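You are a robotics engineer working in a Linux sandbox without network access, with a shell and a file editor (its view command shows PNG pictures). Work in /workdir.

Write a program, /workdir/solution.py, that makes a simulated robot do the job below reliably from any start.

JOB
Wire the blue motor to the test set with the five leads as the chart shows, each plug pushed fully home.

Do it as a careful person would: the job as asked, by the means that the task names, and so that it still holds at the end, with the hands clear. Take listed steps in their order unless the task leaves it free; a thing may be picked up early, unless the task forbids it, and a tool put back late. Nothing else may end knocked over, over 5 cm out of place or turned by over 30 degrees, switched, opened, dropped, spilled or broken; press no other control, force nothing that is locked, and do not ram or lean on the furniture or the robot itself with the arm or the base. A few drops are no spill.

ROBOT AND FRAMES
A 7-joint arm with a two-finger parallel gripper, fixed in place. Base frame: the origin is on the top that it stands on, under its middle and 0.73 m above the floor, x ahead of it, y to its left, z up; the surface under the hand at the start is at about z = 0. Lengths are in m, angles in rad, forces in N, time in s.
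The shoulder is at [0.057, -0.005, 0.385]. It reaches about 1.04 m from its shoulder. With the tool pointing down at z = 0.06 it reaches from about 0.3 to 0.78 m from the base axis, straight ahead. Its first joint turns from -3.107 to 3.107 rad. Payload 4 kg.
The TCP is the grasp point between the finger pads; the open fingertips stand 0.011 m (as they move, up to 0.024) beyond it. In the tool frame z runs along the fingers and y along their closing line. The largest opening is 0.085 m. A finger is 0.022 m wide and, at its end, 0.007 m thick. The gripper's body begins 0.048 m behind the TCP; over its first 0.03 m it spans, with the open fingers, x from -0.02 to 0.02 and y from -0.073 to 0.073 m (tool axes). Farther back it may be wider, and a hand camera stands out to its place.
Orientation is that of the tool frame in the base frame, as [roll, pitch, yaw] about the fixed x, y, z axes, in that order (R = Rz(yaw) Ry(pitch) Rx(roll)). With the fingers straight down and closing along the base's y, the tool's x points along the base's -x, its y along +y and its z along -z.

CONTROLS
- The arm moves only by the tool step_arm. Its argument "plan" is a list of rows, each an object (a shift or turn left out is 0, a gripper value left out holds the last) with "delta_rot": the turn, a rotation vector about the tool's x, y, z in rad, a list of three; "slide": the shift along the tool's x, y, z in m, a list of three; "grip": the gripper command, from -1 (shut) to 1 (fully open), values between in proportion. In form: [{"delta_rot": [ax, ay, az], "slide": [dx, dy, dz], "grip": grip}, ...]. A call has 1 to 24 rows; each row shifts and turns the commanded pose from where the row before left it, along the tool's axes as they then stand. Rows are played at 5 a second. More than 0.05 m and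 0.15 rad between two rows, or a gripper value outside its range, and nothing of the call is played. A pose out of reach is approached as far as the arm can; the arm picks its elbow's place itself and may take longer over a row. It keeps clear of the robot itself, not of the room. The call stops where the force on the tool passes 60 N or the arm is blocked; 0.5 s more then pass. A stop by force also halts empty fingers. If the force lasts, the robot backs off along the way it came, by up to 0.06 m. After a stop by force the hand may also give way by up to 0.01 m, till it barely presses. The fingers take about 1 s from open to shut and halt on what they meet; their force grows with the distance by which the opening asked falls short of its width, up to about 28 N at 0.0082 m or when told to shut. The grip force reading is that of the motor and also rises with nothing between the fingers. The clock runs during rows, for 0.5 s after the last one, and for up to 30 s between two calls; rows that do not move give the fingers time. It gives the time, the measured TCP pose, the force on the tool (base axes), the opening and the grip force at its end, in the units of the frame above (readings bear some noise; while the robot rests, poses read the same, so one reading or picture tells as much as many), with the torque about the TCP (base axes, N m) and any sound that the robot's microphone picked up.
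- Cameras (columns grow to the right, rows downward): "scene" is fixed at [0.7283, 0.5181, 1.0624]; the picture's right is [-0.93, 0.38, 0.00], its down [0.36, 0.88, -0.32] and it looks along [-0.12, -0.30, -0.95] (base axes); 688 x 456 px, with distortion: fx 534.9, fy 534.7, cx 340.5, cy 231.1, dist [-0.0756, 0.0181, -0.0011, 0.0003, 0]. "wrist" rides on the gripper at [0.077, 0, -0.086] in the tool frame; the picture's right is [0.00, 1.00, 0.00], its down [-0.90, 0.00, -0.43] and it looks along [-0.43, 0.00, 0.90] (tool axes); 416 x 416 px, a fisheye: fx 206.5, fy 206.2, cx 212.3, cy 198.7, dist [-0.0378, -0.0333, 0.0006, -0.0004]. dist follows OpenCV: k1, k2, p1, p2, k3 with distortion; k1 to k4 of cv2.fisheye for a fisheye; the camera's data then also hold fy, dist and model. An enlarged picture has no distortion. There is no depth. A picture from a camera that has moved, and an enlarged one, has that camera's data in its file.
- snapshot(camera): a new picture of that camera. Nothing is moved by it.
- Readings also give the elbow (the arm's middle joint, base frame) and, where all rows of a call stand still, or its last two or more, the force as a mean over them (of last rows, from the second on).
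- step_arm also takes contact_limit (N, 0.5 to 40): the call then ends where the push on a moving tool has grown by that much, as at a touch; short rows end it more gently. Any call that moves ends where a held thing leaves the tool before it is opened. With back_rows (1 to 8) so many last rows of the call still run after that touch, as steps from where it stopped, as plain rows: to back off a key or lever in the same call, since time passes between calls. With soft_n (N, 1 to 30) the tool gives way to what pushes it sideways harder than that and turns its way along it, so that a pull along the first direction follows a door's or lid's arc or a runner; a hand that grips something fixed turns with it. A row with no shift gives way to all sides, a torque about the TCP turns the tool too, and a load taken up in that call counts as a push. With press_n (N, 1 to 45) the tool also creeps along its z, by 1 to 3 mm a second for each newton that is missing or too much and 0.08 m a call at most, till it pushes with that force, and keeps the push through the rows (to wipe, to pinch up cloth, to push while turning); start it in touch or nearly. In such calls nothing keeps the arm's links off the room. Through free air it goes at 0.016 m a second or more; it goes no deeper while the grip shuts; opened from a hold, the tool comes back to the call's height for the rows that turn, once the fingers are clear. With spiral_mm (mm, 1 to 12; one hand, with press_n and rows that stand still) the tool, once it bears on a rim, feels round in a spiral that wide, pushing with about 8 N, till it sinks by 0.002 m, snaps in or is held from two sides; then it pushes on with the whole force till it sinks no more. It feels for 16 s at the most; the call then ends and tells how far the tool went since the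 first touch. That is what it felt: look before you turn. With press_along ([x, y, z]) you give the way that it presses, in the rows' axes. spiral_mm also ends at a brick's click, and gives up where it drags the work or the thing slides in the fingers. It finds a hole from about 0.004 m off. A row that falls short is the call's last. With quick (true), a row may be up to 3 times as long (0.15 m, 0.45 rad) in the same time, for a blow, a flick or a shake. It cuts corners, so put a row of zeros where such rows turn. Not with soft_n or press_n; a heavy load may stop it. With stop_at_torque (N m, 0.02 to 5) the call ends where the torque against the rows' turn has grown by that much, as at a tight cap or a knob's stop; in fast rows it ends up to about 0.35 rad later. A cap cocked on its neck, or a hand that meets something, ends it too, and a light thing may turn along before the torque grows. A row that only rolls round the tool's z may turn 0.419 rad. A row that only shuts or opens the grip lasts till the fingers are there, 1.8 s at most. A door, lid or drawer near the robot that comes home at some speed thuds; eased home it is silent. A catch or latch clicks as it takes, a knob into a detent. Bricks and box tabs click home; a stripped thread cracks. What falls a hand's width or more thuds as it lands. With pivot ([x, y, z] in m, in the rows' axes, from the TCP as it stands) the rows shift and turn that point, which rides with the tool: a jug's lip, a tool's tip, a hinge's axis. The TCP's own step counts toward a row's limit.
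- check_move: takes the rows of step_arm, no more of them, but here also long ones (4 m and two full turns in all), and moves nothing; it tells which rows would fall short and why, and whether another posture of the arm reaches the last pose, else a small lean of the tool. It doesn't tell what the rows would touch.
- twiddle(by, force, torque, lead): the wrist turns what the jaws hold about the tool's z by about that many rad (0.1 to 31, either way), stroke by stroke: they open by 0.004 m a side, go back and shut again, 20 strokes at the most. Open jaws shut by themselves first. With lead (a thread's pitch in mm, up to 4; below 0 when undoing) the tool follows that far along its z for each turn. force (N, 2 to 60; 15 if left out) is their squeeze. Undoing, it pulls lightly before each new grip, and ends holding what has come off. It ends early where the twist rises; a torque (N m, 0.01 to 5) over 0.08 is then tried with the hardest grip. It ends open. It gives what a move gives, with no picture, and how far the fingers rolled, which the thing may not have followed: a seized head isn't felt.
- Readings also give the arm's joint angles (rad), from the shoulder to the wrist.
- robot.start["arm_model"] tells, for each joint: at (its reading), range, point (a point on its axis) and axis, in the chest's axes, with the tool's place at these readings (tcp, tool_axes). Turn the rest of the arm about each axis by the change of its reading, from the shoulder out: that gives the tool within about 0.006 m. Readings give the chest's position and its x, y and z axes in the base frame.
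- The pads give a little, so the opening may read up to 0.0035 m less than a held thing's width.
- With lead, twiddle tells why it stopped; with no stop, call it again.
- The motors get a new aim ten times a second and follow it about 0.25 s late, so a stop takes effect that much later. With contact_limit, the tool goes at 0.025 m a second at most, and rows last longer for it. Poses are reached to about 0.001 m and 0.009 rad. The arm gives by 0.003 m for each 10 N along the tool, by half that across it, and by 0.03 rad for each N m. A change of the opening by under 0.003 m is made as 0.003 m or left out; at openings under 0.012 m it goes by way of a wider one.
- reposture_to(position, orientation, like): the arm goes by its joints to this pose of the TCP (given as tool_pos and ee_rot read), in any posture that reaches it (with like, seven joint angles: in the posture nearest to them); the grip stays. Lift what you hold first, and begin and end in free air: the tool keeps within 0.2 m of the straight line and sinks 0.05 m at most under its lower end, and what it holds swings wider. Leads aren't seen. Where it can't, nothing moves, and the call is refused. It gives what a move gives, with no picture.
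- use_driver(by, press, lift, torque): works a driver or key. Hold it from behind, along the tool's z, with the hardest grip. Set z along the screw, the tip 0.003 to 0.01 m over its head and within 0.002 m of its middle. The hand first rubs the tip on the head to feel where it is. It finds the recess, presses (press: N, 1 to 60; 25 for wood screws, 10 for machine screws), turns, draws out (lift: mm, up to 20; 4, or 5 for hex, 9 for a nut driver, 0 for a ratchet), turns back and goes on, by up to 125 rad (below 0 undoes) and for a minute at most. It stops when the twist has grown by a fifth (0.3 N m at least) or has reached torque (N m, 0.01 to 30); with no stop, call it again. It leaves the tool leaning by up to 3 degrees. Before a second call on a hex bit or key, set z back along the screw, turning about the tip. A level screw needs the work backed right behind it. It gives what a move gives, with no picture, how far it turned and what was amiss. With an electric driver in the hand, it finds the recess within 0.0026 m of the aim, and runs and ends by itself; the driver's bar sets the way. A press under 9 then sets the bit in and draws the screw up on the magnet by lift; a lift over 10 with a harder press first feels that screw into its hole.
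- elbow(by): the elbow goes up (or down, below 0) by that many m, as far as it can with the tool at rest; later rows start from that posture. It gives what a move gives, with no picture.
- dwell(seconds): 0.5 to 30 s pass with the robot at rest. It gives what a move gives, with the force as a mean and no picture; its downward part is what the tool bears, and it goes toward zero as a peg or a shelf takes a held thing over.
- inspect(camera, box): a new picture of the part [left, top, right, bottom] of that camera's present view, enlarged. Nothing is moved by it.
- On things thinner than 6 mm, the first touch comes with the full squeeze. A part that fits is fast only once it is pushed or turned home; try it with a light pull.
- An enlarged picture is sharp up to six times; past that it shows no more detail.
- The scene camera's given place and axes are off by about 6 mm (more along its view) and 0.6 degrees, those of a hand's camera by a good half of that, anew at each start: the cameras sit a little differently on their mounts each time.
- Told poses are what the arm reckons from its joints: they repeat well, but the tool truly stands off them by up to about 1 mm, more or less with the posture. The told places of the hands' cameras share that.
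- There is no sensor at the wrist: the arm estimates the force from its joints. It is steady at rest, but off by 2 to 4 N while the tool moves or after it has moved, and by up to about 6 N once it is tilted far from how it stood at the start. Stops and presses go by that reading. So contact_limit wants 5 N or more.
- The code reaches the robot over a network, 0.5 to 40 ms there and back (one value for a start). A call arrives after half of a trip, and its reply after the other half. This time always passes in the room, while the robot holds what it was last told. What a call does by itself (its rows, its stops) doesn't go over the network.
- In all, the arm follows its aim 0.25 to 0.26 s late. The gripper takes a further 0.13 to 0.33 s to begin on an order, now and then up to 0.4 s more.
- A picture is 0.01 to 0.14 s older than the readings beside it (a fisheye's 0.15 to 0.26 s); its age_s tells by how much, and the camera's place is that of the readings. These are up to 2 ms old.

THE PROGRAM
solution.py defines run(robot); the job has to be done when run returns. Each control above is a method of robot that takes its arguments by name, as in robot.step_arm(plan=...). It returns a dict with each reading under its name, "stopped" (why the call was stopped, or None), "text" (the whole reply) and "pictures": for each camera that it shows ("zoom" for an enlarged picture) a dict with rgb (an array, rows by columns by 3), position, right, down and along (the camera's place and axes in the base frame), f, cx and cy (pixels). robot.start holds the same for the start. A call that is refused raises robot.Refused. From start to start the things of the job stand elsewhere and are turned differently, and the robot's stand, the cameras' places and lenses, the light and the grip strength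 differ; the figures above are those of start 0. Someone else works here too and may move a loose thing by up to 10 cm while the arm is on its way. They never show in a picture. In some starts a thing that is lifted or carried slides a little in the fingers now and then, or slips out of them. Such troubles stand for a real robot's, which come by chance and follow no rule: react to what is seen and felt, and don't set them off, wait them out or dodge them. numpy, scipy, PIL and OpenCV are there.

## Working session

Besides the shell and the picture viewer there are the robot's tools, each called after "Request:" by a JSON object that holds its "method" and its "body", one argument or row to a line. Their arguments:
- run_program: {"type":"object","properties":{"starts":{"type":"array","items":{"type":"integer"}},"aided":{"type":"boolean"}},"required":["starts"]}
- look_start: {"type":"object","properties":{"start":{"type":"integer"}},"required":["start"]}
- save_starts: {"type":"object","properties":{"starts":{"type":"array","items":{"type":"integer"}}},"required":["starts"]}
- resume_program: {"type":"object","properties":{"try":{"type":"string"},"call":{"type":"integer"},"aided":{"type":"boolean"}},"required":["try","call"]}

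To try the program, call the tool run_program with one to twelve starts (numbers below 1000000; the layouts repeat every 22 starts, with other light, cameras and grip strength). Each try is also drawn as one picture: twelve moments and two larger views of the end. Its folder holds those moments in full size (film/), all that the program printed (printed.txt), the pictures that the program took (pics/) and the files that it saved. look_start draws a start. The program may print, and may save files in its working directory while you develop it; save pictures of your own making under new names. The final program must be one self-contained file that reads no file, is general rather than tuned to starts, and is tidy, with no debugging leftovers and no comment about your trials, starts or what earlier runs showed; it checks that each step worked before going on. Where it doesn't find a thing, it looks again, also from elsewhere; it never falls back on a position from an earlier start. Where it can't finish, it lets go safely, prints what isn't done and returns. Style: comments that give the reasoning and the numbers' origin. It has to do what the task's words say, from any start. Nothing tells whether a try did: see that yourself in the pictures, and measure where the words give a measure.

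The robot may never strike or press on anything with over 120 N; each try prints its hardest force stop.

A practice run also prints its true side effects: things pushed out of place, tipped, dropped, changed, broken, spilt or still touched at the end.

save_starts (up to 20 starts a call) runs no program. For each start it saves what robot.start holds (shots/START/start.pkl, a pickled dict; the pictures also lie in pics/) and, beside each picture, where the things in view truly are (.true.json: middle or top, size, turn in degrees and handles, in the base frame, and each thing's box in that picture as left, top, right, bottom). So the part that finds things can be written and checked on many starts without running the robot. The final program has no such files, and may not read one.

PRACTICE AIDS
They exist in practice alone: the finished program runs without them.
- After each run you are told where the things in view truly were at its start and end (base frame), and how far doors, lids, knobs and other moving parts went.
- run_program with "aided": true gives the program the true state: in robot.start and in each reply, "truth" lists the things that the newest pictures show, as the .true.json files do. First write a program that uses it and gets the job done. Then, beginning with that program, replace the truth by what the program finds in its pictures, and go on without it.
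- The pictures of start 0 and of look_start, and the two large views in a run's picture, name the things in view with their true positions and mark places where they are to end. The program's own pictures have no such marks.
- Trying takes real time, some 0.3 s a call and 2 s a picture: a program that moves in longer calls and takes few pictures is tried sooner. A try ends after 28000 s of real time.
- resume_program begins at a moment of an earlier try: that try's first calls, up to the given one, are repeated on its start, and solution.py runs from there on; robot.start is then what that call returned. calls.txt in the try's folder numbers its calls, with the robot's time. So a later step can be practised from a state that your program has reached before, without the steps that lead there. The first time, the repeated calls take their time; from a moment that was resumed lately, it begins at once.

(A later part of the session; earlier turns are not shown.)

View /workdir/v/m.png

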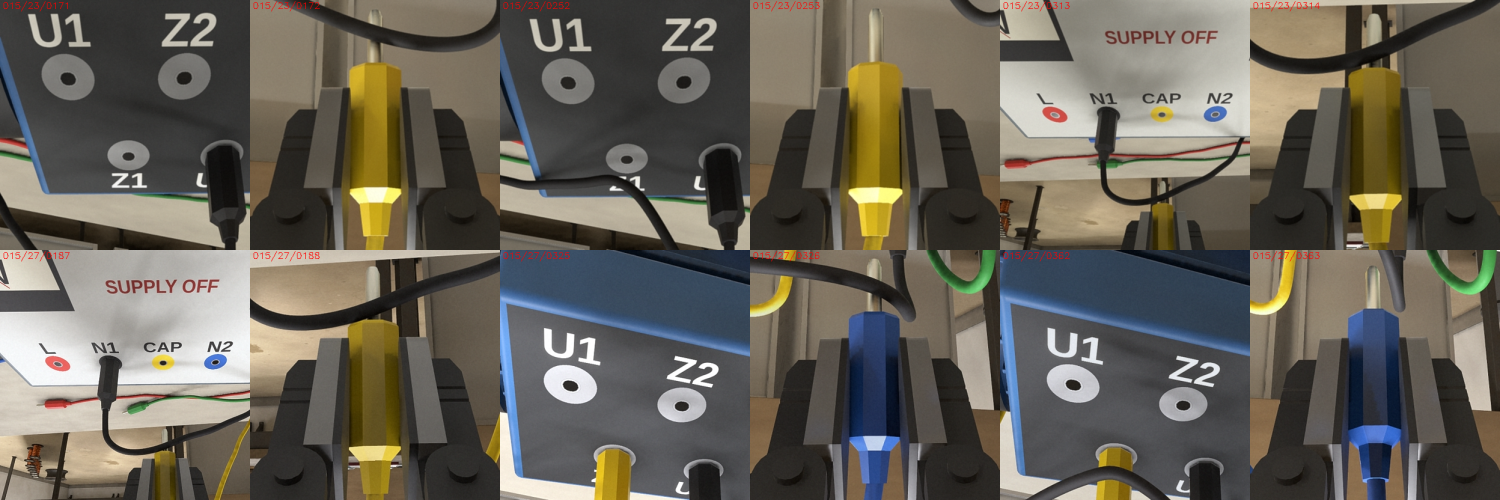

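```bash
cd /workdir && ls && wc -l src/*.py && cat src/a_base.py
```

```text
__pycache__
build.sh
dbg.sh
dev.py
exp.py
hand.py
lay.py
lib.py
mont.py
ortho.py
ov.py
pics
plan_test.py
rec.py
rp.py
runs
shots
show.py
sol.py
solution.py
src
start0
sub.py
summ.py
t.py
v
  425 src/a_base.py
  214 src/b_see.py
  206 src/c_plugs.py
  202 src/d_job.py
  332 src/e_job.py
 1379 total
"""Wire the blue motor to the test set with the five leads.

The plugs lie flat but go in upright.  Each is therefore gripped with the hand
leaning back over its cable; a quarter turn later the plug hangs pin down, with
the hand leaning behind the sockets and the cable falling away to the front.
Everything is found with the wrist camera, whose mount is first measured on the
socket rings.  Poses are 4 x 4 matrices; lengths are in m, angles in rad.
"""
import functools
import itertools

import cv2
import numpy as np
from scipy.optimize import least_squares
from scipy.spatial.transform import Rotation

rad = np.radians
UP = np.array([0.0, 0.0, 1.0])

# The chart: lead colour -> (test set socket, motor socket).  The order suits the motor:
# the hand leans over its back row and toward the test set, so the front row (U2, Z1)
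# comes first, and each row is filled from the shaft's side.
CHART = {"black": ("N1", "U2"), "yellow": ("CAP", "Z1"), "green": ("PE", "E"),
         "blue": ("N2", "Z2"), "red": ("L", "U1")}

# Device frames sit in the middle of the socket panel: u (x) along the socket rows,
# v (y) toward the front, z up.  Sizes were measured in enlarged pictures.
MOTOR_SOCKETS = {"U1": (0.038, -0.018), "Z2": (0.0, -0.018), "E": (-0.038, -0.018),
                 "Z1": (0.019, 0.018), "U2": (-0.019, 0.018)}
SET_SOCKETS = {"L": (0.08, 0.037), "N1": (0.04, 0.037), "CAP": (0.0, 0.037),
               "N2": (-0.04, 0.037), "PE": (-0.08, 0.037)}
MOTOR_HEIGHT, SET_HEIGHT = 0.138, 0.070
RING_RADIUS = 0.0085

# A plug's frame sits on the front face of its eight-sided body, z along the pin.
PLUG_RADIUS, BODY, TAPER, PIN = 0.0065, 0.0296, 0.01, 0.016
CABLE_LENGTH, CABLE_RADIUS = 0.58, 0.002

# Tool frame: the camera is on its +x side.  Nearly shut, the pads end 0.024 m
# beyond the TCP; they are 0.022 m wide and 0.007 m thick there.
TIP_Z, PAD_HALF, PAD_THICK = 0.024, 0.011, 0.007
CAMERA_AT = np.array([0.077, 0.0, -0.086])
FULL_GAP = 0.085
# Angle between tool and pin.  At 42 degrees the hand clears the table by 0.04 m at
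# the pick-up, and the camera clears the panel by as much at the socket.
SLANT = rad(42)


class Trouble(Exception):
    """A step didn't work; the caller looks again and makes a new attempt."""


# ---------------------------------------------------------------- geometry

def turn(vector):
    return Rotation.from_rotvec(vector).as_matrix()


def rotvec(matrix):
    return Rotation.from_matrix(matrix).as_rotvec()


def frame(position=(0, 0, 0), rotation=np.eye(3)):
    pose = np.eye(4)
    pose[:3, :3], pose[:3, 3] = rotation, position
    return pose


def flat_frame(x, y, z, yaw):
    return frame((x, y, z), turn(UP * yaw))


def nudge(change):
    """The small motion given by three shifts and a rotation vector."""
    return frame(change[:3], turn(change[3:]))


def inverse(pose):
    return frame(-pose[:3, :3].T @ pose[:3, 3], pose[:3, :3].T)


def apply(pose, points):
    return np.asarray(points, float) @ pose[:3, :3].T + pose[:3, 3]


def shifted(pose, shift):
    return frame(pose[:3, 3] + shift, pose[:3, :3])


def raised_to(pose, z):
    return shifted(pose, UP * max(0.0, z - pose[2, 3]))


def blend(a, b, part):
    between = turn(part * rotvec(a[:3, :3].T @ b[:3, :3]))
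    return frame(a[:3, 3] + part * (b[:3, 3] - a[:3, 3]), a[:3, :3] @ between)


def apart(a, b):
    """Distance and angle between two poses."""
    return np.linalg.norm(b[:3, 3] - a[:3, 3]), np.linalg.norm(rotvec(a[:3, :3].T @ b[:3, :3]))


def in_steps(start, way, step=0.04, angle=0.13):
    """The poses after `start` on straight lines through `way`."""
    poses = []
    for a, b in zip([start] + list(way), way):
        distance, swing = apart(a, b)
        count = int(max(1, np.ceil(distance / step), np.ceil(swing / angle)))
        poses += [blend(a, b, (i + 1) / count) for i in range(count)]
    return poses


def bearing(vector):
    return np.arctan2(vector[1], vector[0])


def wrap(angle):
    return (angle + np.pi) % (2 * np.pi) - np.pi


def hand_rotation(side, tilt):
    """Fingers down with the camera toward the bearing `side`, then tilted that way."""
    return turn(UP * side) @ np.diag([1.0, -1.0, -1.0]) @ turn([0, tilt, 0])


def lying_plug(x, y, yaw, z=PLUG_RADIUS):
    """A plug flat on the bench, with its x up and its pin toward the bearing `yaw`."""
    return frame((x, y, z), hand_rotation(yaw, np.pi / 2))


# ---------------------------------------------------------------- what the hand can hit

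@functools.lru_cache(maxsize=None)
def hand_points(gap):
    """Points on the hand's outline, 0.01 m apart or less, in the tool frame."""
    inner = gap / 2
    # Blocks as (x from, x to, y from, y to, z from, z to), mirrored in y; taken from
    # side and front views of the hand.
    blocks = [(-PAD_HALF, PAD_HALF, inner, inner + PAD_THICK, 0.014, TIP_Z),
              (-PAD_HALF, PAD_HALF, inner, inner + 0.013, -0.015, 0.014),
              (-0.015, 0.015, inner, inner + 0.034, -0.030, -0.015),
              (-0.015, 0.015, inner, 0.050 + inner / 2, -0.048, -0.030),
              (-0.016, 0.016, 0.0, 0.065 + inner / 5, -0.085, -0.048),
              (-0.021, 0.021, 0.0, 0.043, -0.103, -0.060),
              (-0.055, -0.032, 0.0, 0.022, -0.127, -0.084),     # box opposite the camera
              (0.063, 0.099, 0.0, 0.014, -0.120, -0.084),       # camera
              (0.035, 0.079, 0.0, 0.047, -0.167, -0.139)]       # vision module
    points = []
    for block in blocks:
        axes = [np.linspace(a, b, int(np.ceil((b - a) / 0.01)) + 1)
                for a, b in zip(block[::2], block[1::2])]
        grid = np.array(list(itertools.product(*axes)))
        on_face = np.isclose(grid, block[::2]) | np.isclose(grid, block[1::2])
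        points += [grid[on_face.sum(1) >= 2] * (1, side, 1) for side in (1, -1)]
    around = np.linspace(0, 2 * np.pi, 16, endpoint=False)
    points += [np.c_[0.039 * np.cos(around), 0.039 * np.sin(around), np.full(16, z)]
               for z in np.arange(-0.103, -0.26, -0.015)]
    return np.vstack(points)


class Box:
    def __init__(self, pose, low, high):
        low, high = np.array(low, float), np.array(high, float)
        self.pose = pose @ frame((low + high) / 2)
        self.half = (high - low) / 2

    def distance(self, points):
        out = np.abs((points - self.pose[:3, 3]) @ self.pose[:3, :3]) - self.half
        return np.linalg.norm(np.maximum(out, 0), axis=-1) + np.minimum(out.max(-1), 0)

    def corners(self):
        return apply(self.pose, self.half * list(itertools.product((-1, 1), repeat=3)))


def finger_boxes(pose, gap):
    """Boxes that hold all that the camera sees of the hand; opening draws the tips back."""
    tip = TIP_Z + 0.002 - 0.013 * (gap / FULL_GAP) ** 2
    blocks = [((-0.013, gap / 2 - 0.002, -0.02), (0.013, gap / 2 + 0.015, tip)),
              ((-0.02, gap / 2 - 0.012, -0.09), (0.02, 0.08, tip - 0.036)),
              ((-0.03, 0.0, -0.12), (0.03, 0.08, -0.045))]
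    return [Box(pose @ frame(rotation=turn(UP * half)), low, high) for low, high in blocks for half in (0, np.pi)]


def clearance(boxes, points):
    return np.min([box.distance(points) for box in boxes], axis=0)


def hand_clearance(boxes, poses, gap):
    """For each tool pose, the least distance from the hand to the boxes."""
    poses = np.asarray(poses)
    points = hand_points(round(gap, 3)) @ poses[:, :3, :3].transpose(0, 2, 1) + poses[:, None, :3, 3]
    return clearance(boxes, points).min(1)


# The robot's own stand (plate and pole) is fixed in the base frame.
STAND = [Box(frame(), (-0.10, -0.135, 0.0), (0.135, 0.225, 0.105)),
         Box(frame(), (-0.085, 0.135, 0.1), (-0.025, 0.195, 1.2))]
BENCH = Box(frame(), (-2, -2, -1), (2, 2, 0))


class Device:
    """The motor or the test set: its pose, its sockets and which of them are wired."""

    def __init__(self, name, height, sockets, solids):
        self.name, self.height, self.sockets, self.solids = name, height, sockets, solids
        self.pose = None
        self.wired = {}

    def socket(self, name):
        return self.pose @ frame((*self.sockets[name], 0))

    def boxes(self):
        return [Box(self.pose, low, high) for low, high in self.solids]

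    def plug_boxes(self):
        """Seated plugs with their tapers; the cables above them give way."""
        return [Box(self.socket(name), (-half, -half, 0), (half, half, top))
                for name in self.wired for half, top in ((PLUG_RADIUS, BODY), (0.004, BODY + TAPER + 0.004))]


def new_motor():
    return Device("motor", MOTOR_HEIGHT, MOTOR_SOCKETS, [
        ((-0.058, -0.045, -0.04), (0.058, 0.045, 0.0)),           # terminal box
        ((-0.085, -0.058, -0.138), (0.113, 0.058, -0.045)),       # body, lower part
        ((-0.085, -0.042, -0.05), (0.113, 0.042, -0.02)),         # body, upper part
        ((-0.054, -0.062, -0.138), (0.054, 0.062, -0.128)),       # feet
        ((-0.114, -0.007, -0.086), (-0.08, 0.007, -0.071))])      # shaft


def new_test_set():
    return Device("test set", SET_HEIGHT, SET_SOCKETS, [((-0.12, -0.07, -0.07), (0.12, 0.07, 0.0))])


# ---------------------------------------------------------------- the arm

class ArmModel:
    """Kinematics for many postures at once, to foresee where straight moves lead."""

    def __init__(self, start):
        model, chest = start["arm_model"], np.array(start["chest position"])
        self.at = np.array(model["at"])
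        self.low, self.high = np.array(model["range"]).T
        self.points = np.array(model["point"]) + chest
        self.axes = np.array(model["axis"]) / np.linalg.norm(model["axis"], axis=1)[:, None]
        self.tool = frame(np.array(model["tcp"]) + chest,
                          Rotation.from_matrix(np.array(model["tool_axes"]).T).as_matrix())

    def forward(self, q):
        """Tool position and rotation, and each joint's point and axis."""
        rotation, shift = np.tile(np.eye(3), (len(q), 1, 1)), np.zeros((len(q), 3))
        points, axes = [], []
        for point, axis, angle in zip(self.points, self.axes, (q - self.at).T):
            points.append(rotation @ point + shift)
            axes.append(rotation @ axis)
            rotation = rotation @ turn(angle[:, None] * axis)
            shift = points[-1] - rotation @ point
        return (rotation @ self.tool[:3, 3] + shift, rotation @ self.tool[:3, :3],
                np.stack(points, 1), np.stack(axes, 1))

    def solve(self, q, pose, rounds):
        """Least joint motion to the pose, as the robot does it; also tells who got there."""
        for _ in range(rounds):
            position, rotation, points, axes = self.forward(q)
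            # Angles count as the arc that they make at 0.3 m, the length of the hand.
            error = np.c_[pose[:3, 3] - position, 0.3 * rotvec(pose[:3, :3] @ rotation.transpose(0, 2, 1))]
            jacobian = np.concatenate([np.cross(axes, position[:, None] - points), 0.3 * axes], 2)
            normal = jacobian.transpose(0, 2, 1) @ jacobian + 2e-4 * np.eye(6)
            step = (jacobian @ np.linalg.solve(normal, error[..., None]))[..., 0]
            step *= 0.4 / np.maximum(0.4, np.abs(step).max(1, keepdims=True))
            q = np.clip(q + step, self.low, self.high)
        return q, np.linalg.norm(error, axis=1) < 0.002

    def room(self, q, boxes):
        """Clearance of the links (0.05 m thick), and margin to the joints' ends."""
        points = self.forward(q)[2]
        links = np.stack([points[:, a] + part * (points[:, b] - points[:, a])
                          for a, b in ((2, 3), (3, 5), (5, 6)) for part in (0.25, 0.5, 0.75, 1.0)], 1)
        # A straight elbow is an end, too: the arm's reach ends there.
        margin = np.minimum(np.minimum(q - self.low, self.high - q).min(1), 0.7 * (np.abs(q[:, 3]) - 0.2))
        return clearance(boxes, links).min(1) - 0.05, margin

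    def follow(self, q, poses, boxes):
        """Postures at the end of the poses, and each run's merit (-inf where it fails)."""
        q, merit = q.copy(), np.full(len(q), np.inf)
        for pose in poses:
            alive = np.flatnonzero(merit > -np.inf)
            if not len(alive):
                break
            ahead, there = self.solve(q[alive], pose, 4)
            free, margin = self.room(ahead, boxes)
            # A leap of a joint means a singular posture, where the real arm may go another way.
            leap = np.abs(ahead - q[alive]).max(1)
            good = there & (free > 0.012) & (margin > 0.06) & (leap < 0.55)
            here = np.minimum.reduce([free / 0.08, margin / 0.35, (0.6 - leap) / 0.3, np.ones(len(alive))])
            merit[alive] = np.minimum(merit[alive], np.where(good, here, -np.inf))
            q[alive] = ahead
        return q, merit

    def postures(self, pose):
        """A spread of postures for the pose: elbow swung either way, wrist flipped or not."""
        toward = bearing(pose[:3, 3] - 0.3 * pose[:3, 2])
        seeds = np.array([(toward + 0.55 * swing, 0.8, swing, 1.5, roll, bend, spin)
                          for swing in (-1.2, -0.6, 0.0, 0.6, 1.2) for roll in (-2.2, 0.0, 2.2)
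                          for bend in (-1.0, 1.0) for spin in (-2.0, 0.0, 2.0)])
        q, there = self.solve(seeds, pose, 25)
        return q[there & (q[:, 1] > -0.3)]


class Arm:
    """The robot's controls in terms of poses."""

    def __init__(self, robot):
        self.robot = robot
        self.reading = robot.start
        self.model = ArmModel(robot.start)

    @property
    def pose(self):
        return frame(self.reading["tool_pos"], Rotation.from_euler("xyz", self.reading["ee_rot"]).as_matrix())

    @property
    def joints(self):
        return np.array([self.reading["joint angles"]])

    @property
    def gap(self):
        return self.reading["finger_gap"]

    @property
    def force(self):
        return np.array(self.reading["contact_force"])

    @staticmethod
    def rows(poses):
        steps = [inverse(a) @ b for a, b in zip(poses, poses[1:])]
        return [{"slide": step[:3, 3].tolist(), "delta_rot": rotvec(step[:3, :3]).tolist()} for step in steps]

    def play(self, rows, **options):
        """Play rows; False if the call was stopped."""
        self.reading = self.robot.step_arm(plan=rows, **options)
        return not self.reading["stopped"]

    def attempt(self, way, step=0.04, angle=0.13, **options):
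        """Go through the poses on straight lines; False if the arm was stopped on the way."""
        rows = self.rows([self.pose] + in_steps(self.pose, way, step, angle))
        return all(self.play(rows[i:i + 24], **options) for i in range(0, len(rows), 24))

    def move(self, way, **options):
        if not self.attempt(way, **options):
            raise Trouble(f"the arm stopped: {self.reading['stopped']}")
        distance, angle = apart(self.pose, way[-1])
        if distance > 0.008 or angle > 0.05:
            raise Trouble("the arm fell short")

    def settle_at(self, pose, within=0.0006):
        """Move, then take out what joint friction leaves (about 0.001 m)."""
        for _ in range(4):
            self.move([pose], step=0.02)
            if apart(self.pose, pose)[0] < within:
                break

    def reaches(self, way):
        """The robot's own verdict on a way from here; it knows its body better than the model."""
        return not self.robot.check_move(plan=self.rows([self.pose] + list(way))).get("would fall short")

    def open_to(self, gap):
        self.play([{"grip": 2 * gap / FULL_GAP - 1}])

    def rest(self, seconds=0.5):
        self.reading = self.robot.dwell(seconds=seconds)

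    def reposture(self, pose, joints):
        angles = Rotation.from_matrix(pose[:3, :3]).as_euler("xyz")
        try:
            self.reading = self.robot.reposture_to(position=pose[:3, 3].tolist(), orientation=angles.tolist(),
                                                   like=joints.tolist())
        except self.robot.Refused:
            return False
        if self.reading["stopped"]:
            raise Trouble(f"the arm stopped: {self.reading['stopped']}")
        return True

    def plan(self, way, boxes, least):
        """Ways to get from here to way[0] in a posture that does all the rest with the `least` merit.

        Yields postures for way[0], best first; None stands for a straight move.
        """
        model, rest = self.model, way[:1] + in_steps(way[0], way[1:])
        there = in_steps(self.pose, way[:1])
        q, merit = model.follow(self.joints, there, boxes)
        is_open = merit[0] > 0.2 and hand_clearance(boxes, there, self.gap).min() > 0.01
        straight_merit = model.follow(q, rest, boxes)[1][0] if is_open else -np.inf
        if straight_merit > max(least, 0.5):
            yield None
        q = model.postures(way[0])
        merit = model.follow(q, rest, boxes)[1]
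        q, merit = q[merit > least], merit[merit > least]
        if len(q):
            # Among equals: the elbow high, and little way to go.
            merit += 0.5 * model.forward(q)[2][:, 3, 2] - 0.02 * np.abs(q - self.joints).sum(1)
            yield from itertools.islice((q[i] for i in np.argsort(-merit) if self.swing_is_clear(q[i], boxes)), 4)
        if least < straight_merit <= 0.5:
            yield None

    def best_merit(self, way, boxes):
        return self.model.follow(self.model.postures(way[0]), in_steps(way[0], way), boxes)[1].max(initial=-np.inf)

    def swing_is_clear(self, joints, boxes):
        """Whether a move by joints from here to that posture keeps off everything."""
        q = self.joints + np.linspace(0, 1, 25)[1:, None] * (joints - self.joints)
        position, rotation = self.model.forward(q)[:2]
        poses = [frame(p, r) for p, r in zip(position, rotation)]
        return self.model.room(q, boxes)[0].min() > 0.015 and hand_clearance(boxes, poses, self.gap).min() > 0.015

    def travel(self, way, boxes, least=0.0):
        """Go to way[0] by the first of the planned choices that the robot agrees with."""
        for joints in self.plan(way, boxes, least):
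            if joints is None:
                if self.reaches(way):
                    self.move(way[:1])
                    return True
            elif self.reposture(way[0], joints) and (len(way) == 1 or self.reaches(way[1:])):
                return True
        return False
```

```bash
cd /workdir && cat src/d_job.py src/e_job.py
```

```text
# ---------------------------------------------------------------- the workplace

CRUISE_Z = 0.25         # the lowest point of the hand passes over seated cables at this height
CAMERA_TILT = rad(25.5)  # the camera looks this far off the tool's z, toward the fingers


def aloft(pose):
    return shifted(pose, UP * max(0.0, CRUISE_Z - apply(pose, hand_points(0.02))[:, 2].min()))


def view_pose(target, distance, side, tilt, aim):
    """The tool pose that shows the target `aim` above the picture's middle, clear of the fingers."""
    rotation = hand_rotation(side, tilt)
    ray = np.array([np.sin(aim - CAMERA_TILT), 0, np.cos(aim - CAMERA_TILT)])
    return frame(target - rotation @ (CAMERA_AT + distance * ray), rotation)


class Cell:
    """What is known of the workplace, and the ways to look at it."""

    def __init__(self, robot):
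        self.robot, self.arm = robot, Arm(robot)
        self.motor, self.test_set = new_motor(), new_test_set()
        self.devices = (self.motor, self.test_set)
        self.mount = np.eye(4)
        self.lens = robot.start["pictures"]["wrist"]
        self.bench = None       # frame on the front edge, level with the test set: x along it, y outward
        self.backdrop = []
        self.overview, self.loose = None, []

    def obstacles(self):
        boxes = STAND + self.backdrop
        for device in self.devices:
            if device.pose is not None:
                boxes = boxes + device.boxes() + device.plug_boxes()
        return boxes

    def set_bench(self, edge):
        """Lay the bench frame on that edge, and keep the arm off the chart and the wall."""
        self.bench = edge @ frame((apply(inverse(edge), self.test_set.pose[:3, 3])[0], 0, 0))
        # The chart (0.42 m wide, 0.265 m high) stands behind the test set, 0.40 m or more
        # from the edge, and leans back by 33 degrees.
        chart = Box(self.bench @ frame((0, -0.40, 0), turn([rad(33), 0, 0])), (-0.3, -0.1, 0), (0.3, 0, 0.32))
        # The bench is 0.70 m deep; the elbow is 0.015 m thicker than the links.
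        self.backdrop = [chart, Box(self.bench, (-2, -2, -1), (2, -0.675, 2))]

    def on_bench(self, points):
        """Points in the bench frame."""
        return apply(inverse(self.bench), points)

    def snapshot(self):
        return Picture(self.robot.snapshot(camera="wrist")["pictures"]["wrist"], self.mount)

    def enlarge(self, points):
        """An enlarged picture of the part of the wrist camera's view that holds the points."""
        # The camera's told place rides with the tool, so the lens's first picture tells the box.
        lens = Picture(self.lens, self.mount)
        lens.pose = self.arm.pose @ frame(CAMERA_AT, turn([0, -CAMERA_TILT, 0]) @ turn(UP * np.pi / 2)) @ self.mount
        # Beyond 125 px from the middle an undistorted picture spends its pixels on the rim.
        pixels = np.clip(lens.project(points), lens.centre - 125, lens.centre + 125)
        middle = (pixels.min(0) + pixels.max(0)) / 2
        half = max(np.ptp(pixels, axis=0).max() / 2, 35)       # six times is the sharpest
        middle = np.clip(middle, lens.centre - 125 + half, lens.centre + 125 - half)
        box = np.round(np.r_[middle - half, middle + half]).astype(int).tolist()
        return Picture(self.robot.inspect(camera="wrist", box=box)["pictures"]["zoom"], self.mount)

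    def rise(self):
        above = aloft(self.arm.pose)
        if apart(self.arm.pose, above)[0] > 0.005:
            self.arm.attempt([above])

    def go_to(self, poses):
        """Take the hand to the first of the poses that it can get to from above."""
        self.rise()
        boxes = self.obstacles() + [BENCH]
        for pose in poses:
            way = [aloft(pose), pose]
            if hand_clearance(boxes, in_steps(way[0], way), self.arm.gap).min() < 0.012:
                continue
            if self.arm.travel(way, boxes):
                self.arm.move([pose])
                self.arm.rest()
                return True
        return False

    def look_down(self, target, distance, side, aim=rad(15)):
        """Put the camera over the target, with its side as near to `side` as the arm allows."""
        return self.go_to(view_pose(target, distance, side + rad(swing), CAMERA_TILT - aim + rad(lean), aim)
                          for lean in (0, 20, -20) for swing in (0, 45, -45, 90, -90, 180))

    def spot(self, device, picture, centre, reach):
        """Take the device's rough pose from a wide picture, if it shows there."""
        score, pose = match_panel(picture, device, centre, reach, rad(np.arange(-180, 180, 6)))
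        # A panel in full view correlates by 0.6 to 0.8, other things by 0.45 at most.
        if score > 0.5:
            device.pose = match_panel(picture, device, pose[:3, 3], 0.02,
                                      bearing(pose[:3, 0]) + rad(np.arange(-6, 6.1, 1.5)))[1]
        return score > 0.5

    def find_devices(self):
        """Rough poses of both devices, from the first picture or from high above the bench."""
        picture, centre = Picture(self.lens, self.mount), np.array([0.45, 0.1, 0.1])
        lookouts = iter([(15, 0.5, 0), (-20, 0.5, 0), (50, 0.45, 0), (0, 0.6, -90), (0, 0.4, -90), (-60, 0.45, 0)])
        while not all([device.pose is not None or self.spot(device, picture, centre, 0.35) for device in self.devices]):
            toward, radius, side = next(lookouts, (None,) * 3)
            if toward is None:
                raise Trouble("the motor or the test set is nowhere to be seen")
            centre = np.array([radius * np.cos(rad(toward)), radius * np.sin(rad(toward)), 0.1])
            self.look_down(centre, 0.37, rad(toward + side))
            picture = self.snapshot()
        # The devices stand in a row along the bench, within 8 degrees, some 0.3 m from its edge.
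        across = self.test_set.pose[:3, 3] - self.motor.pose[:3, 3]
        yaw = bearing(across / np.linalg.norm(across) + self.motor.pose[:3, 0] + self.test_set.pose[:3, 0])
        self.set_bench(flat_frame(*self.test_set.pose[:2, 3], 0.0, yaw) @ frame((0, 0.3, 0)))
        self.take_edge(Picture(self.robot.start["pictures"]["scene"], np.eye(4)))

    def take_edge(self, picture):
        contrast, edge = find_edge(picture, self.bench)
        if contrast > 0.3:      # the true edge has 0.45 or more
            self.set_bench(edge)

    def read_rings(self, device, reach, names):
        """An enlarged picture of those sockets, and the rings found in it."""
        around = np.vstack([plane_grid(device.socket(name), *[0.01 + reach] * 3).reshape(-1, 3) for name in names])
        picture = self.enlarge(around)
        return picture, find_rings(picture, device, reach)

    def survey(self):
        """Find both devices and measure the camera's mount on their rings."""
        self.find_devices()
        # Views from several sides and slants tell a shifted camera from a shifted device.
        views = [(self.test_set, 0, 20), (self.test_set, -90, -25), (self.test_set, -90, 20),
                 (self.motor, -90, -25), (self.motor, 0, 20), (self.motor, 90, 20), (self.motor, -90, 40)]
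        sightings = []
        for device, side, tilt in views:
            middle = apply(device.pose, (*np.mean(list(device.sockets.values()), axis=0), 0))
            side = bearing(device.pose[:3, 0]) + rad(side)
            if not self.go_to(view_pose(middle, 0.21, side + rad(swing), rad(tilt), rad(10)) for swing in (0, 30, -30)):
                continue
            picture, rings = self.read_rings(device, 0.012, device.sockets)
            if len(rings) >= 4:
                pose, misfit = fit_panel(picture, device, rings, np.array([0.01, 0.01, 0.003, 0.01, 0.01, 0.1]))
                if misfit < 0.0004:
                    device.pose = pose
                    sightings.append((picture, device, rings))
        if any(sum(seen is device for _, seen, _ in sightings) < 2 for device in self.devices):
            raise Trouble("too few good views of the sockets")
        self.mount, poses = calibrate(sightings)
        for device, pose in poses.items():
            device.pose = pose

    def bench_view(self, picture, centre, radius):
        return BenchView(picture, centre, radius, self.obstacles() + finger_boxes(self.arm.pose, self.arm.gap))

    def lookouts(self, device):
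        """Places (u, v, camera side) in the bench frame to look down on, the device's own end first."""
        motor = self.on_bench(self.motor.pose[:3, 3])[0]
        ends = [(motor - 0.13, -0.13, np.pi), (0.14, -0.13, 0.0)]
        own, other = ends if device is self.motor else ends[::-1]
        return [own, (motor / 2, -0.17, -np.pi / 2), (own[0], -0.27, own[2]), other, (motor / 2, -0.05, own[2])]

    def overlook(self, u, v, side):
        """Look down on that part of the bench, and note the loose plugs there."""
        centre = apply(self.bench, (u, v, 0))
        if not self.look_down(centre, 0.38, bearing(self.bench[:3, 0]) + side):
            return []
        self.overview = self.bench_view(self.snapshot(), centre, 0.36)
        self.loose = self.overview.plugs()
        return self.loose

    def measure_edge(self):
        """The scene camera puts the edge up to 0.025 m off, and plugs lie as near to it as that."""
        middle = apply(self.bench, (-0.15, -0.1, 0))
        if self.look_down(middle, 0.45, bearing(self.bench[:3, 1]), aim=0.0):
            self.take_edge(self.snapshot())

    def look_closer(self, plug):
        """The plug as an enlarged picture shows it, or None if there is none after all."""
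        around = plane_grid(frame(plug.middle), 0.045, 0.045, 0.045).reshape(-1, 3)
        picture = self.enlarge(around)
        view = self.bench_view(picture, plug.middle, 0.06)
        seen = view.plug_near(plug.colour, plug.middle)
        if seen.likeness < 0.35 or not view.sees(seen.middle):
            return None
        return Plug(plug.colour, fit_outline(picture, seen.pose, (0, 0.0015, 0.0025, 0.06, 0, 0)), seen.likeness, view)

    def find_plug(self, colour, device):
        for u, v, side in self.lookouts(device):
            centre = apply(self.bench, (u, v, 0))
            plugs = [plug for plug in self.overlook(u, v, side) if plug.colour == colour]
            # Sure ones first, and of a lead's two plugs the nearer.
            for plug in sorted(plugs, key=lambda plug: np.linalg.norm(plug.middle - centre) + (plug.likeness < 0.55)):
                camera = self.overview.picture
                if np.abs(camera.project(plug.middle) - camera.centre).max() > 100:
                    self.look_down(plug.middle, 0.38, bearing(self.bench[:3, 0]) + side)
                seen = self.look_closer(plug)
                if seen:
                    self.loose = [other for other in self.loose if other is not plug]
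                    return seen
        raise Trouble(f"no loose {colour} plug is to be seen")


# ---------------------------------------------------------------- the job

HOVER = 0.045           # height above a grip for the last look
LOOK_GAP = 0.04         # the fingers leave the plug and its surroundings in view
OVER = PIN + 0.06       # height above a seat at which the pin passes over seated plugs
BACK_OFF = frame((0, 0, -0.04))     # along the fingers, this takes the pads off a seated plug


class Grip:
    """A way to take a lying plug.

    The pads meet it `back` behind its front face, tilted by `tilt` toward the camera's
    side (the pin's, unless `flip`) and rolled by `roll` about the plug.  They open to
    `gap`, and their lowest corner comes down to `floor` above the bench.
    """

    def __init__(self, back, gap, tilt=np.pi / 2 - SLANT, roll=0.0, flip=False, floor=0.0):
        self.back, self.gap, self.tilt, self.roll, self.flip, self.floor = back, gap, tilt, roll, flip, floor

    def pose(self, plug):
        sink = (PLUG_RADIUS - self.floor - (self.gap / 2 + PAD_THICK) * abs(np.sin(self.roll))) / np.cos(self.roll)
        # The plug's axis cuts a chord off the pad's lowest corner; its middle is the grip point.
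        slope = np.tan(max(self.tilt, 1e-3))
        ahead = (min(sink / slope, 2 * PAD_HALF) - sink * slope) / 2
        point = np.array([-PAD_HALF, 0, TIP_Z]) + turn([0, -self.tilt, 0]) @ (ahead, 0, -sink)
        rotation = turn(plug[:3, 2] * self.roll) @ hand_rotation(bearing(plug[:3, 2]) + np.pi * self.flip, self.tilt)
        return frame(apply(plug, (0, 0, -self.back)) - rotation @ point, rotation)

    def along(self):
        """The stretch of the plug beside which the pads are lower than a cable's top."""
        reach = 0.0055 if self.tilt > 0.3 else PAD_HALF
        return -self.back + np.linspace(-reach, reach, 12)

    def lands_free(self, plug):
        """Whether the pads come down on bare bench, and shut without catching a cable."""
        across = np.arange(0.009, self.gap / 2 + PAD_THICK + 0.0005, 0.001)
        return plug.view.clutter(plug.pose, np.r_[across, -across], self.along(), but=plug.colour) < 0.85

    def is_crossed(self, plug):
        """Whether another cable lies across the plug just there."""
        return plug.view.clutter(plug.pose, (-0.003, 0.0, 0.003), self.along(), but=plug.colour) > 0.85


# Grips from which a plug can go straight into its socket.  Nearer than 0.018 m to the
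# front the pads would meet the panel, farther than 0.024 m they would leave the body.
FINE_GRIPS = [Grip(back, gap) for gap in (0.022, 0.018) for back in (0.021, 0.024, 0.018)]
# Grips that only serve to move a plug to a bare spot, the best first.  Most stay above
# the cables; the rolled ones lean the hand off a device, those on the pin get in
# between plugs that lie side by side.
ROUGH_GRIPS = [Grip(back, 0.018 if back > 0 else 0.011, rad(tilt), rad(roll), flip, 0.001 if roll else 0.0045)
               for backs, rolls in (((0.015, 0.023, 0.007), (0,)), ((0.03, -0.013), (0,)), ((0.015, 0.027), (14, -14)))
               for tilt, flip in ((0, False), (20, False), (0, True), (20, True), (40, False), (40, True))
               for back in backs for roll in rolls if back > 0 or not tilt]


class Wiring(Cell):
    def __init__(self, robot):
        super().__init__(robot)
        self.trail = []         # while a plug is held: the poses that lead back to where it lay

    def neighbours_clear(self, grip, plug):
        """The least distance from the hand, in the grip's pose, to other loose plugs."""
        boxes = [box for other in self.loose if np.linalg.norm(other.middle - plug[:3, 3]) < 0.15
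                 for box in other.boxes()]
        return hand_clearance(boxes, [grip.pose(plug)], grip.gap).min() if boxes else 1.0

    def descent(self, grip, plug):
        """The way down to a grip and the hand's least distance to the devices on it."""
        pose = grip.pose(plug)
        way = [aloft(pose), shifted(pose, UP * HOVER), pose]
        boxes = self.obstacles()
        return way, min(hand_clearance(boxes, in_steps(way[0], way[1:2]), LOOK_GAP).min(),
                        hand_clearance(boxes, in_steps(way[1], way[2:], step=0.015), grip.gap).min())

    def seats(self, device, socket, held):
        """The plug's poses at home, with the tool's, in which the hand clears seated plugs.

        The hand always leans back: at the front or sides its camera would hook a cable.
        """
        for lean in rad([-90, -75, -105, -60, -120, -45]):
            home = device.socket(socket) @ frame(rotation=hand_rotation(lean, 0))
            seat = home @ inverse(held)
            way = in_steps(shifted(seat, UP * OVER), [seat, seat @ BACK_OFF], step=0.01)
            if hand_clearance(self.obstacles() + [BENCH], way, 0.02).min() > 0.001:
                yield lean, seat

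    def carries(self, start, device, seat, held):
        """Ways from a grip to above a seat; the plug comes in from the front, trailing its cable."""
        lift, over = shifted(start, UP * 0.03), shifted(seat, UP * OVER)
        front = shifted(over, device.pose[:3, 1] * 0.10)
        for swing, rise in ((0.5, 0.7), (0.2, 1.0), (0.0, 1.0), (0.2, 1.4)):
            middle = frame(blend(lift, front, 0.6)[:3, 3], blend(lift, front, swing)[:3, :3])
            middle[2, 3] = lift[2, 3] + rise * (front[2, 3] - lift[2, 3])
            way = [lift, middle, front, over]
            poses = in_steps(lift, way[1:], step=0.02)
            tips = np.array([apply(pose @ held, (0, 0, PIN)) for pose in poses])
            if min(hand_clearance(self.obstacles(), poses, 0.013).min(), clearance(self.obstacles(), tips).min()) > 0.004:
                yield way

    def routes(self, grip, plug, device, socket):
        """Whole ways from above a plug to its socket, each with the hand's lean and the carry."""
        down = self.descent(grip, plug)[0]
        held = inverse(down[-1]) @ plug
        for lean, seat in self.seats(device, socket, held):
            for carry in itertools.islice(self.carries(down[-1], device, seat, held), 2):
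                yield down + carry + [seat, seat @ BACK_OFF], lean, carry

    def approach(self, plug, device, socket):
        """Go above the plug in a posture that does for the whole way to the socket.

        Returns the grip, the hand's lean at the socket and the carry, or None.
        """
        # A neighbour that is brushed by a millimetre just rolls aside.
        grip = next((grip for grip in FINE_GRIPS if grip.lands_free(plug) and not grip.is_crossed(plug)
                     and self.neighbours_clear(grip, plug.pose) > -0.001 and self.descent(grip, plug.pose)[1] > 0.005), None)
        if not grip:
            self.debug("nogrip", [(int(g.lands_free(plug)), int(g.is_crossed(plug)), round(self.neighbours_clear(g, plug.pose), 3), round(self.descent(g, plug.pose)[1], 3)) for g in FINE_GRIPS[3:4]])
            return None
        routes = list(self.routes(grip, plug.pose, device, socket))
        for least in (0.55, 0.3, 0.0):
            for way, lean, carry in routes:
                if self.arm.travel(way, self.obstacles() + [BENCH], least):
                    return grip, lean, carry
        self.debug("noroute", len(routes))
        return None

    def pick_up(self, plug, grip):
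        """From above the plug: look once more, go down and shut.  Returns the plug's pose in the hand."""
        arm = self.arm
        arm.open_to(LOOK_GAP)
        arm.move([shifted(grip.pose(plug.pose), UP * HOVER)])
        arm.rest()
        seen = self.look_closer(plug)
        if not seen or np.linalg.norm(seen.middle - plug.middle) > 0.008 or abs(wrap(seen.yaw - plug.yaw)) > 0.25:
            raise Trouble(f"the {plug.colour} plug has moved")
        pose = grip.pose(seen.pose)
        arm.open_to(grip.gap)
        arm.settle_at(shifted(pose, UP * 0.016))
        # A touch on the bench fixes the plug's depth in the pads better than the told pose does.
        arm.attempt([shifted(pose, -UP * (0.0 if grip.floor else 0.004))], step=0.004, contact_limit=7)
        if arm.pose[2, 3] - pose[2, 3] > 0.0028:
            raise Trouble("the fingers landed on something")
        arm.open_to(0)
        self.trail = [arm.pose]
        return inverse(pose) @ seen.pose

    def carry(self, way):
        for pose in way:
            self.trail.append(pose)
        self.arm.move(way, step=0.025, angle=0.1)

    def put_down(self, pose, gap):
        """Lower the held plug to the pose, let go and lift the fingers off it."""
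        self.arm.attempt([shifted(pose, UP * 0.001)], step=0.005, contact_limit=7)
        self.arm.open_to(gap)
        self.trail = []
        self.arm.attempt([shifted(self.arm.pose, UP * 0.03)], step=0.015)

    def bare_spots(self, plug, device, socket):
        """Poses near the plug from which it could go straight to its socket, the best first."""
        way_out = bearing(self.bench[:3, 0]) + (np.pi if device is self.motor else 0)
        shifts = np.arange(-0.18, 0.181, 0.01)
        trials = np.array(list(itertools.product(shifts, shifts, rad([0, 15, -15, 30, -30]))))
        fronts = apply(flat_frame(*plug.pose[:3, 3], way_out), trials * (1, 1, 0))
        pins = np.c_[np.cos(way_out + trials[:, 2]), np.sin(way_out + trials[:, 2]), np.zeros(len(trials))]
        # The pads need 0.02 m to each side of the body, the pin and the tail half as much.
        along, need = np.array([(0.012, 0.01), (-0.008, 0.017), (-0.02, 0.021), (-0.032, 0.019), (-0.05, 0.008)]).T
        points = fronts[:, None] + along[:, None] * pins[:, None]
        spare = (self.overview.bare_radius(points, plug.colour) - need).min(1)
        inland = -self.on_bench(points)[..., 1].max(1)
        # Sideways is best: forward drags the cable, and back lays it in loops.
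        merit = (np.minimum(spare, 0.012) - 0.08 * np.hypot(1.4 * trials[:, 0], trials[:, 1])
                 - 0.008 * np.abs(trials[:, 2]) + 0.15 * np.minimum(inland, 0.09))
        allowed = (spare > -0.003) & (inland > 0.045) & (np.hypot(*trials[:, :2].T) + 0.05 * np.abs(trials[:, 2]) > 0.015)
        for other in self.devices:
            for name in (name for name, colour in other.wired.items() if colour == plug.colour):
                allowed &= np.linalg.norm(other.socket(name)[:3, 3] - points[:, -1], axis=1) < CABLE_LENGTH - 0.09
        grip, judged = FINE_GRIPS[0], []
        for i in np.flatnonzero(allowed)[np.argsort(-merit[allowed])]:
            spot = lying_plug(*fronts[i, :2], way_out + trials[i, 2])
            if (all(np.linalg.norm(fronts[i] - other) > 0.025 for other in judged)
                    and hand_clearance(self.obstacles(), [grip.pose(spot)], LOOK_GAP).min() > 0.014):
                judged.append(fronts[i])
                if any(self.arm.best_merit(way, self.obstacles() + [BENCH]) > 0.15
                       for way, _, _ in self.routes(grip, spot, device, socket)):
                    yield spot

    def rough_grips(self, plug):
        """The rough grips that keep off the devices, those that touch least else first."""
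        def cost(grip):
            return (max(0.0, 0.001 - self.neighbours_clear(grip, plug.pose)) / 0.001 + 2 * grip.is_crossed(plug)
                    + 2 * (grip.floor < 0.004 and not grip.lands_free(plug)))

        return (grip for grip in sorted(ROUGH_GRIPS, key=cost) if self.descent(grip, plug.pose)[1] > 0.004)

    def move_aside(self, plug, device, socket):
        """Lay a plug that can't be taken for its socket where it can."""
        spots = list(itertools.islice(self.bare_spots(plug, device, socket), 3))
        for spot, grip in itertools.product(spots, itertools.islice(self.rough_grips(plug), 12)):
            down, end = self.descent(grip, plug.pose)[0], grip.pose(spot)
            # The last bit goes pin first, which lays the cable straight behind the plug.
            way = [shifted(down[-1], UP * 0.025), shifted(end, UP * 0.025 - spot[:3, 2] * 0.02), shifted(end, UP * 0.01)]
            if (hand_clearance(self.obstacles(), in_steps(way[0], way[1:] + [end], step=0.02), grip.gap).min() > 0.004
                    and self.arm.travel(down + way + [end], self.obstacles() + [BENCH])):
                self.debug("rough", vars(grip), self.on_bench([plug.pose[:3, 3], spot[:3, 3]])[:, :2].round(2).tolist())
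                self.pick_up(plug, grip)
                if self.arm.gap < 0.002:
                    raise Trouble(f"the fingers missed the {plug.colour} plug")
                self.carry(way)
                self.put_down(end, self.arm.gap + 0.007)
                return
        raise Trouble(f"there is no way to get at the {plug.colour} plug")

    def held_pose(self, held):
        """The plug's pose in the hand, as the camera sees it now."""
        plug = self.arm.pose @ held
        picture = self.enlarge(apply(plug, plug_patch((-0.012, 0.012), (-BODY - 0.012, PIN + 0.004))))
        return inverse(self.arm.pose) @ fit_held(picture, plug)

    def remeasure(self, device, socket):
        """Correct the device's pose by its free rings, seen in the posture in which the plug goes in."""
        free = sorted((name for name in device.sockets if name not in device.wired),
                      key=lambda name: np.linalg.norm(np.subtract(device.sockets[name], device.sockets[socket])))
        picture, rings = self.read_rings(device, 0.005, free[:3])
        if not rings:
            raise Trouble(f"the sockets of the {device.name} are not where they were")
        pose, misfit = fit_panel(picture, device, rings, np.array([0.003, 0.003, 0.0005, 0.001, 0.001, 0.005]))
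        if misfit > 0.0004:
            raise Trouble(f"the sockets of the {device.name} don't fit their pattern")
        self.debug("rings", list(rings), device.socket(socket), pose @ frame((*device.sockets[socket], 0)))
        device.pose = pose

    def enter(self, seat):
        """Put the pin into the hole; `seat` is the tool's pose with the plug home."""
        arm = self.arm

        def depth():
            return PIN + seat[2, 3] - arm.pose[2, 3]

        arm.settle_at(shifted(seat, UP * (PIN + 0.004)))
        # The pin slides in for 0.009 m against 6 N at most, so more force means it is on the rim.
        arm.attempt([shifted(seat, UP * (PIN - 0.008))], step=0.002, contact_limit=10)
        if depth() < 0.003:
            self.debug("spiral", round(depth(), 4))
            arm.play([{}] * 3, press_n=10, spiral_mm=5, press_along=(arm.pose[:3, :3].T @ -UP).tolist())
        if depth() < 0.003 or arm.gap < 0.011:
            raise Trouble("the pin didn't find the hole")

    def push_home(self, seat):
        """Push till the force tells that the plug is at its stop; True if it was heard to snap."""
        arm = self.arm
        # The catch takes about 18 N, and the outstretched arm gives by up to 0.015 m under 30 N.
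        if arm.attempt([shifted(arm.pose, UP * (seat[2, 3] - 0.02 - arm.pose[2, 3]))], step=0.002, contact_limit=28):
            self.debug("push not stopped")
        return "snap" in arm.reading["text"]

    def wire(self, colour, device, socket):
        arm = self.arm
        plug = self.find_plug(colour, device)
        plan = self.approach(plug, device, socket)
        if not plan:
            self.move_aside(plug, device, socket)
            return
        grip, lean, carry = plan
        meant = self.pick_up(plug, grip)
        if not 0.011 < arm.gap < 0.015:
            raise Trouble("the fingers didn't get the plug alone")
        self.carry(carry)
        arm.rest()
        self.remeasure(device, socket)
        held = self.held_pose(meant)
        self.debug("over", meant, held)
        home = device.socket(socket) @ frame(rotation=hand_rotation(lean, 0))
        seat = home @ inverse(held)
        self.enter(seat)
        if not self.push_home(seat):
            # A plug that has slid or swung in the pads is set right by a new grip, while the hole holds it.
            self.debug("regrip", seat, arm.pose)
            lift = np.clip(arm.pose[2, 3] - seat[2, 3], 0, 0.008)
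            arm.open_to(0.02)
            seat = frame(np.r_[arm.pose[:2, 3], seat[2, 3]], seat[:3, :3]) @ held @ inverse(meant)
            arm.move([shifted(seat, UP * lift)], step=0.004)
            arm.open_to(0)
            if not self.push_home(seat):
                raise Trouble("the plug didn't snap home")
        self.debug("home", round(np.degrees(lean)), seat, arm.pose)
        arm.open_to(0.022)
        self.trail = []
        device.wired[socket] = colour
        arm.attempt([arm.pose @ BACK_OFF], step=0.02)
        arm.rest()
        self.enlarge(apply(device.socket(socket), [(-0.02, -0.02, 0), (0.02, 0.02, 0.05)]))

    def recover(self):
        """Take a plug that is still held back to where it lay, and free the hand."""
        arm = self.arm
        if self.trail and arm.gap > 0.002:
            nearest = int(np.argmin([apart(arm.pose, pose)[0] for pose in self.trail]))
            arm.attempt(self.trail[nearest:0:-1], step=0.025, angle=0.1)
            self.put_down(self.trail[0], arm.gap + 0.007)
        self.trail = []
        self.rise()

    def last_look(self):
        for device in self.devices:
            middle = apply(device.pose, (*np.mean(list(device.sockets.values()), axis=0), 0.015))
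            for side, tilt in ((-90, 0), (90, 0), (-70, 0)):
                side = bearing(device.pose[:3, 0]) + rad(side)
                if self.go_to(view_pose(middle, 0.26, side + rad(swing), rad(tilt), rad(-8)) for swing in (0, 30, -30)):
                    self.enlarge(np.array([apply(device.socket(name), [(-0.012, -0.012, 0), (0.012, 0.012, 0.045)]) for name in device.sockets]).reshape(-1, 3))

    def work(self):
        self.survey()
        self.measure_edge()
        # Lead by lead: a cable that is fast at both ends can't be swept away by the next.
        for colour, sockets in CHART.items():
            for device, socket in zip(self.devices, sockets[::-1]):
                for _ in range(4):
                    if socket not in device.wired:
                        self.debug("=====", colour, device.name)
                        try:
                            self.wire(colour, device, socket)
                        except Trouble as trouble:
                            self.debug("TROUBLE", trouble)
                            self.recover()
        self.last_look()
        self.rise()

    def debug(self, *a):
        pass
```

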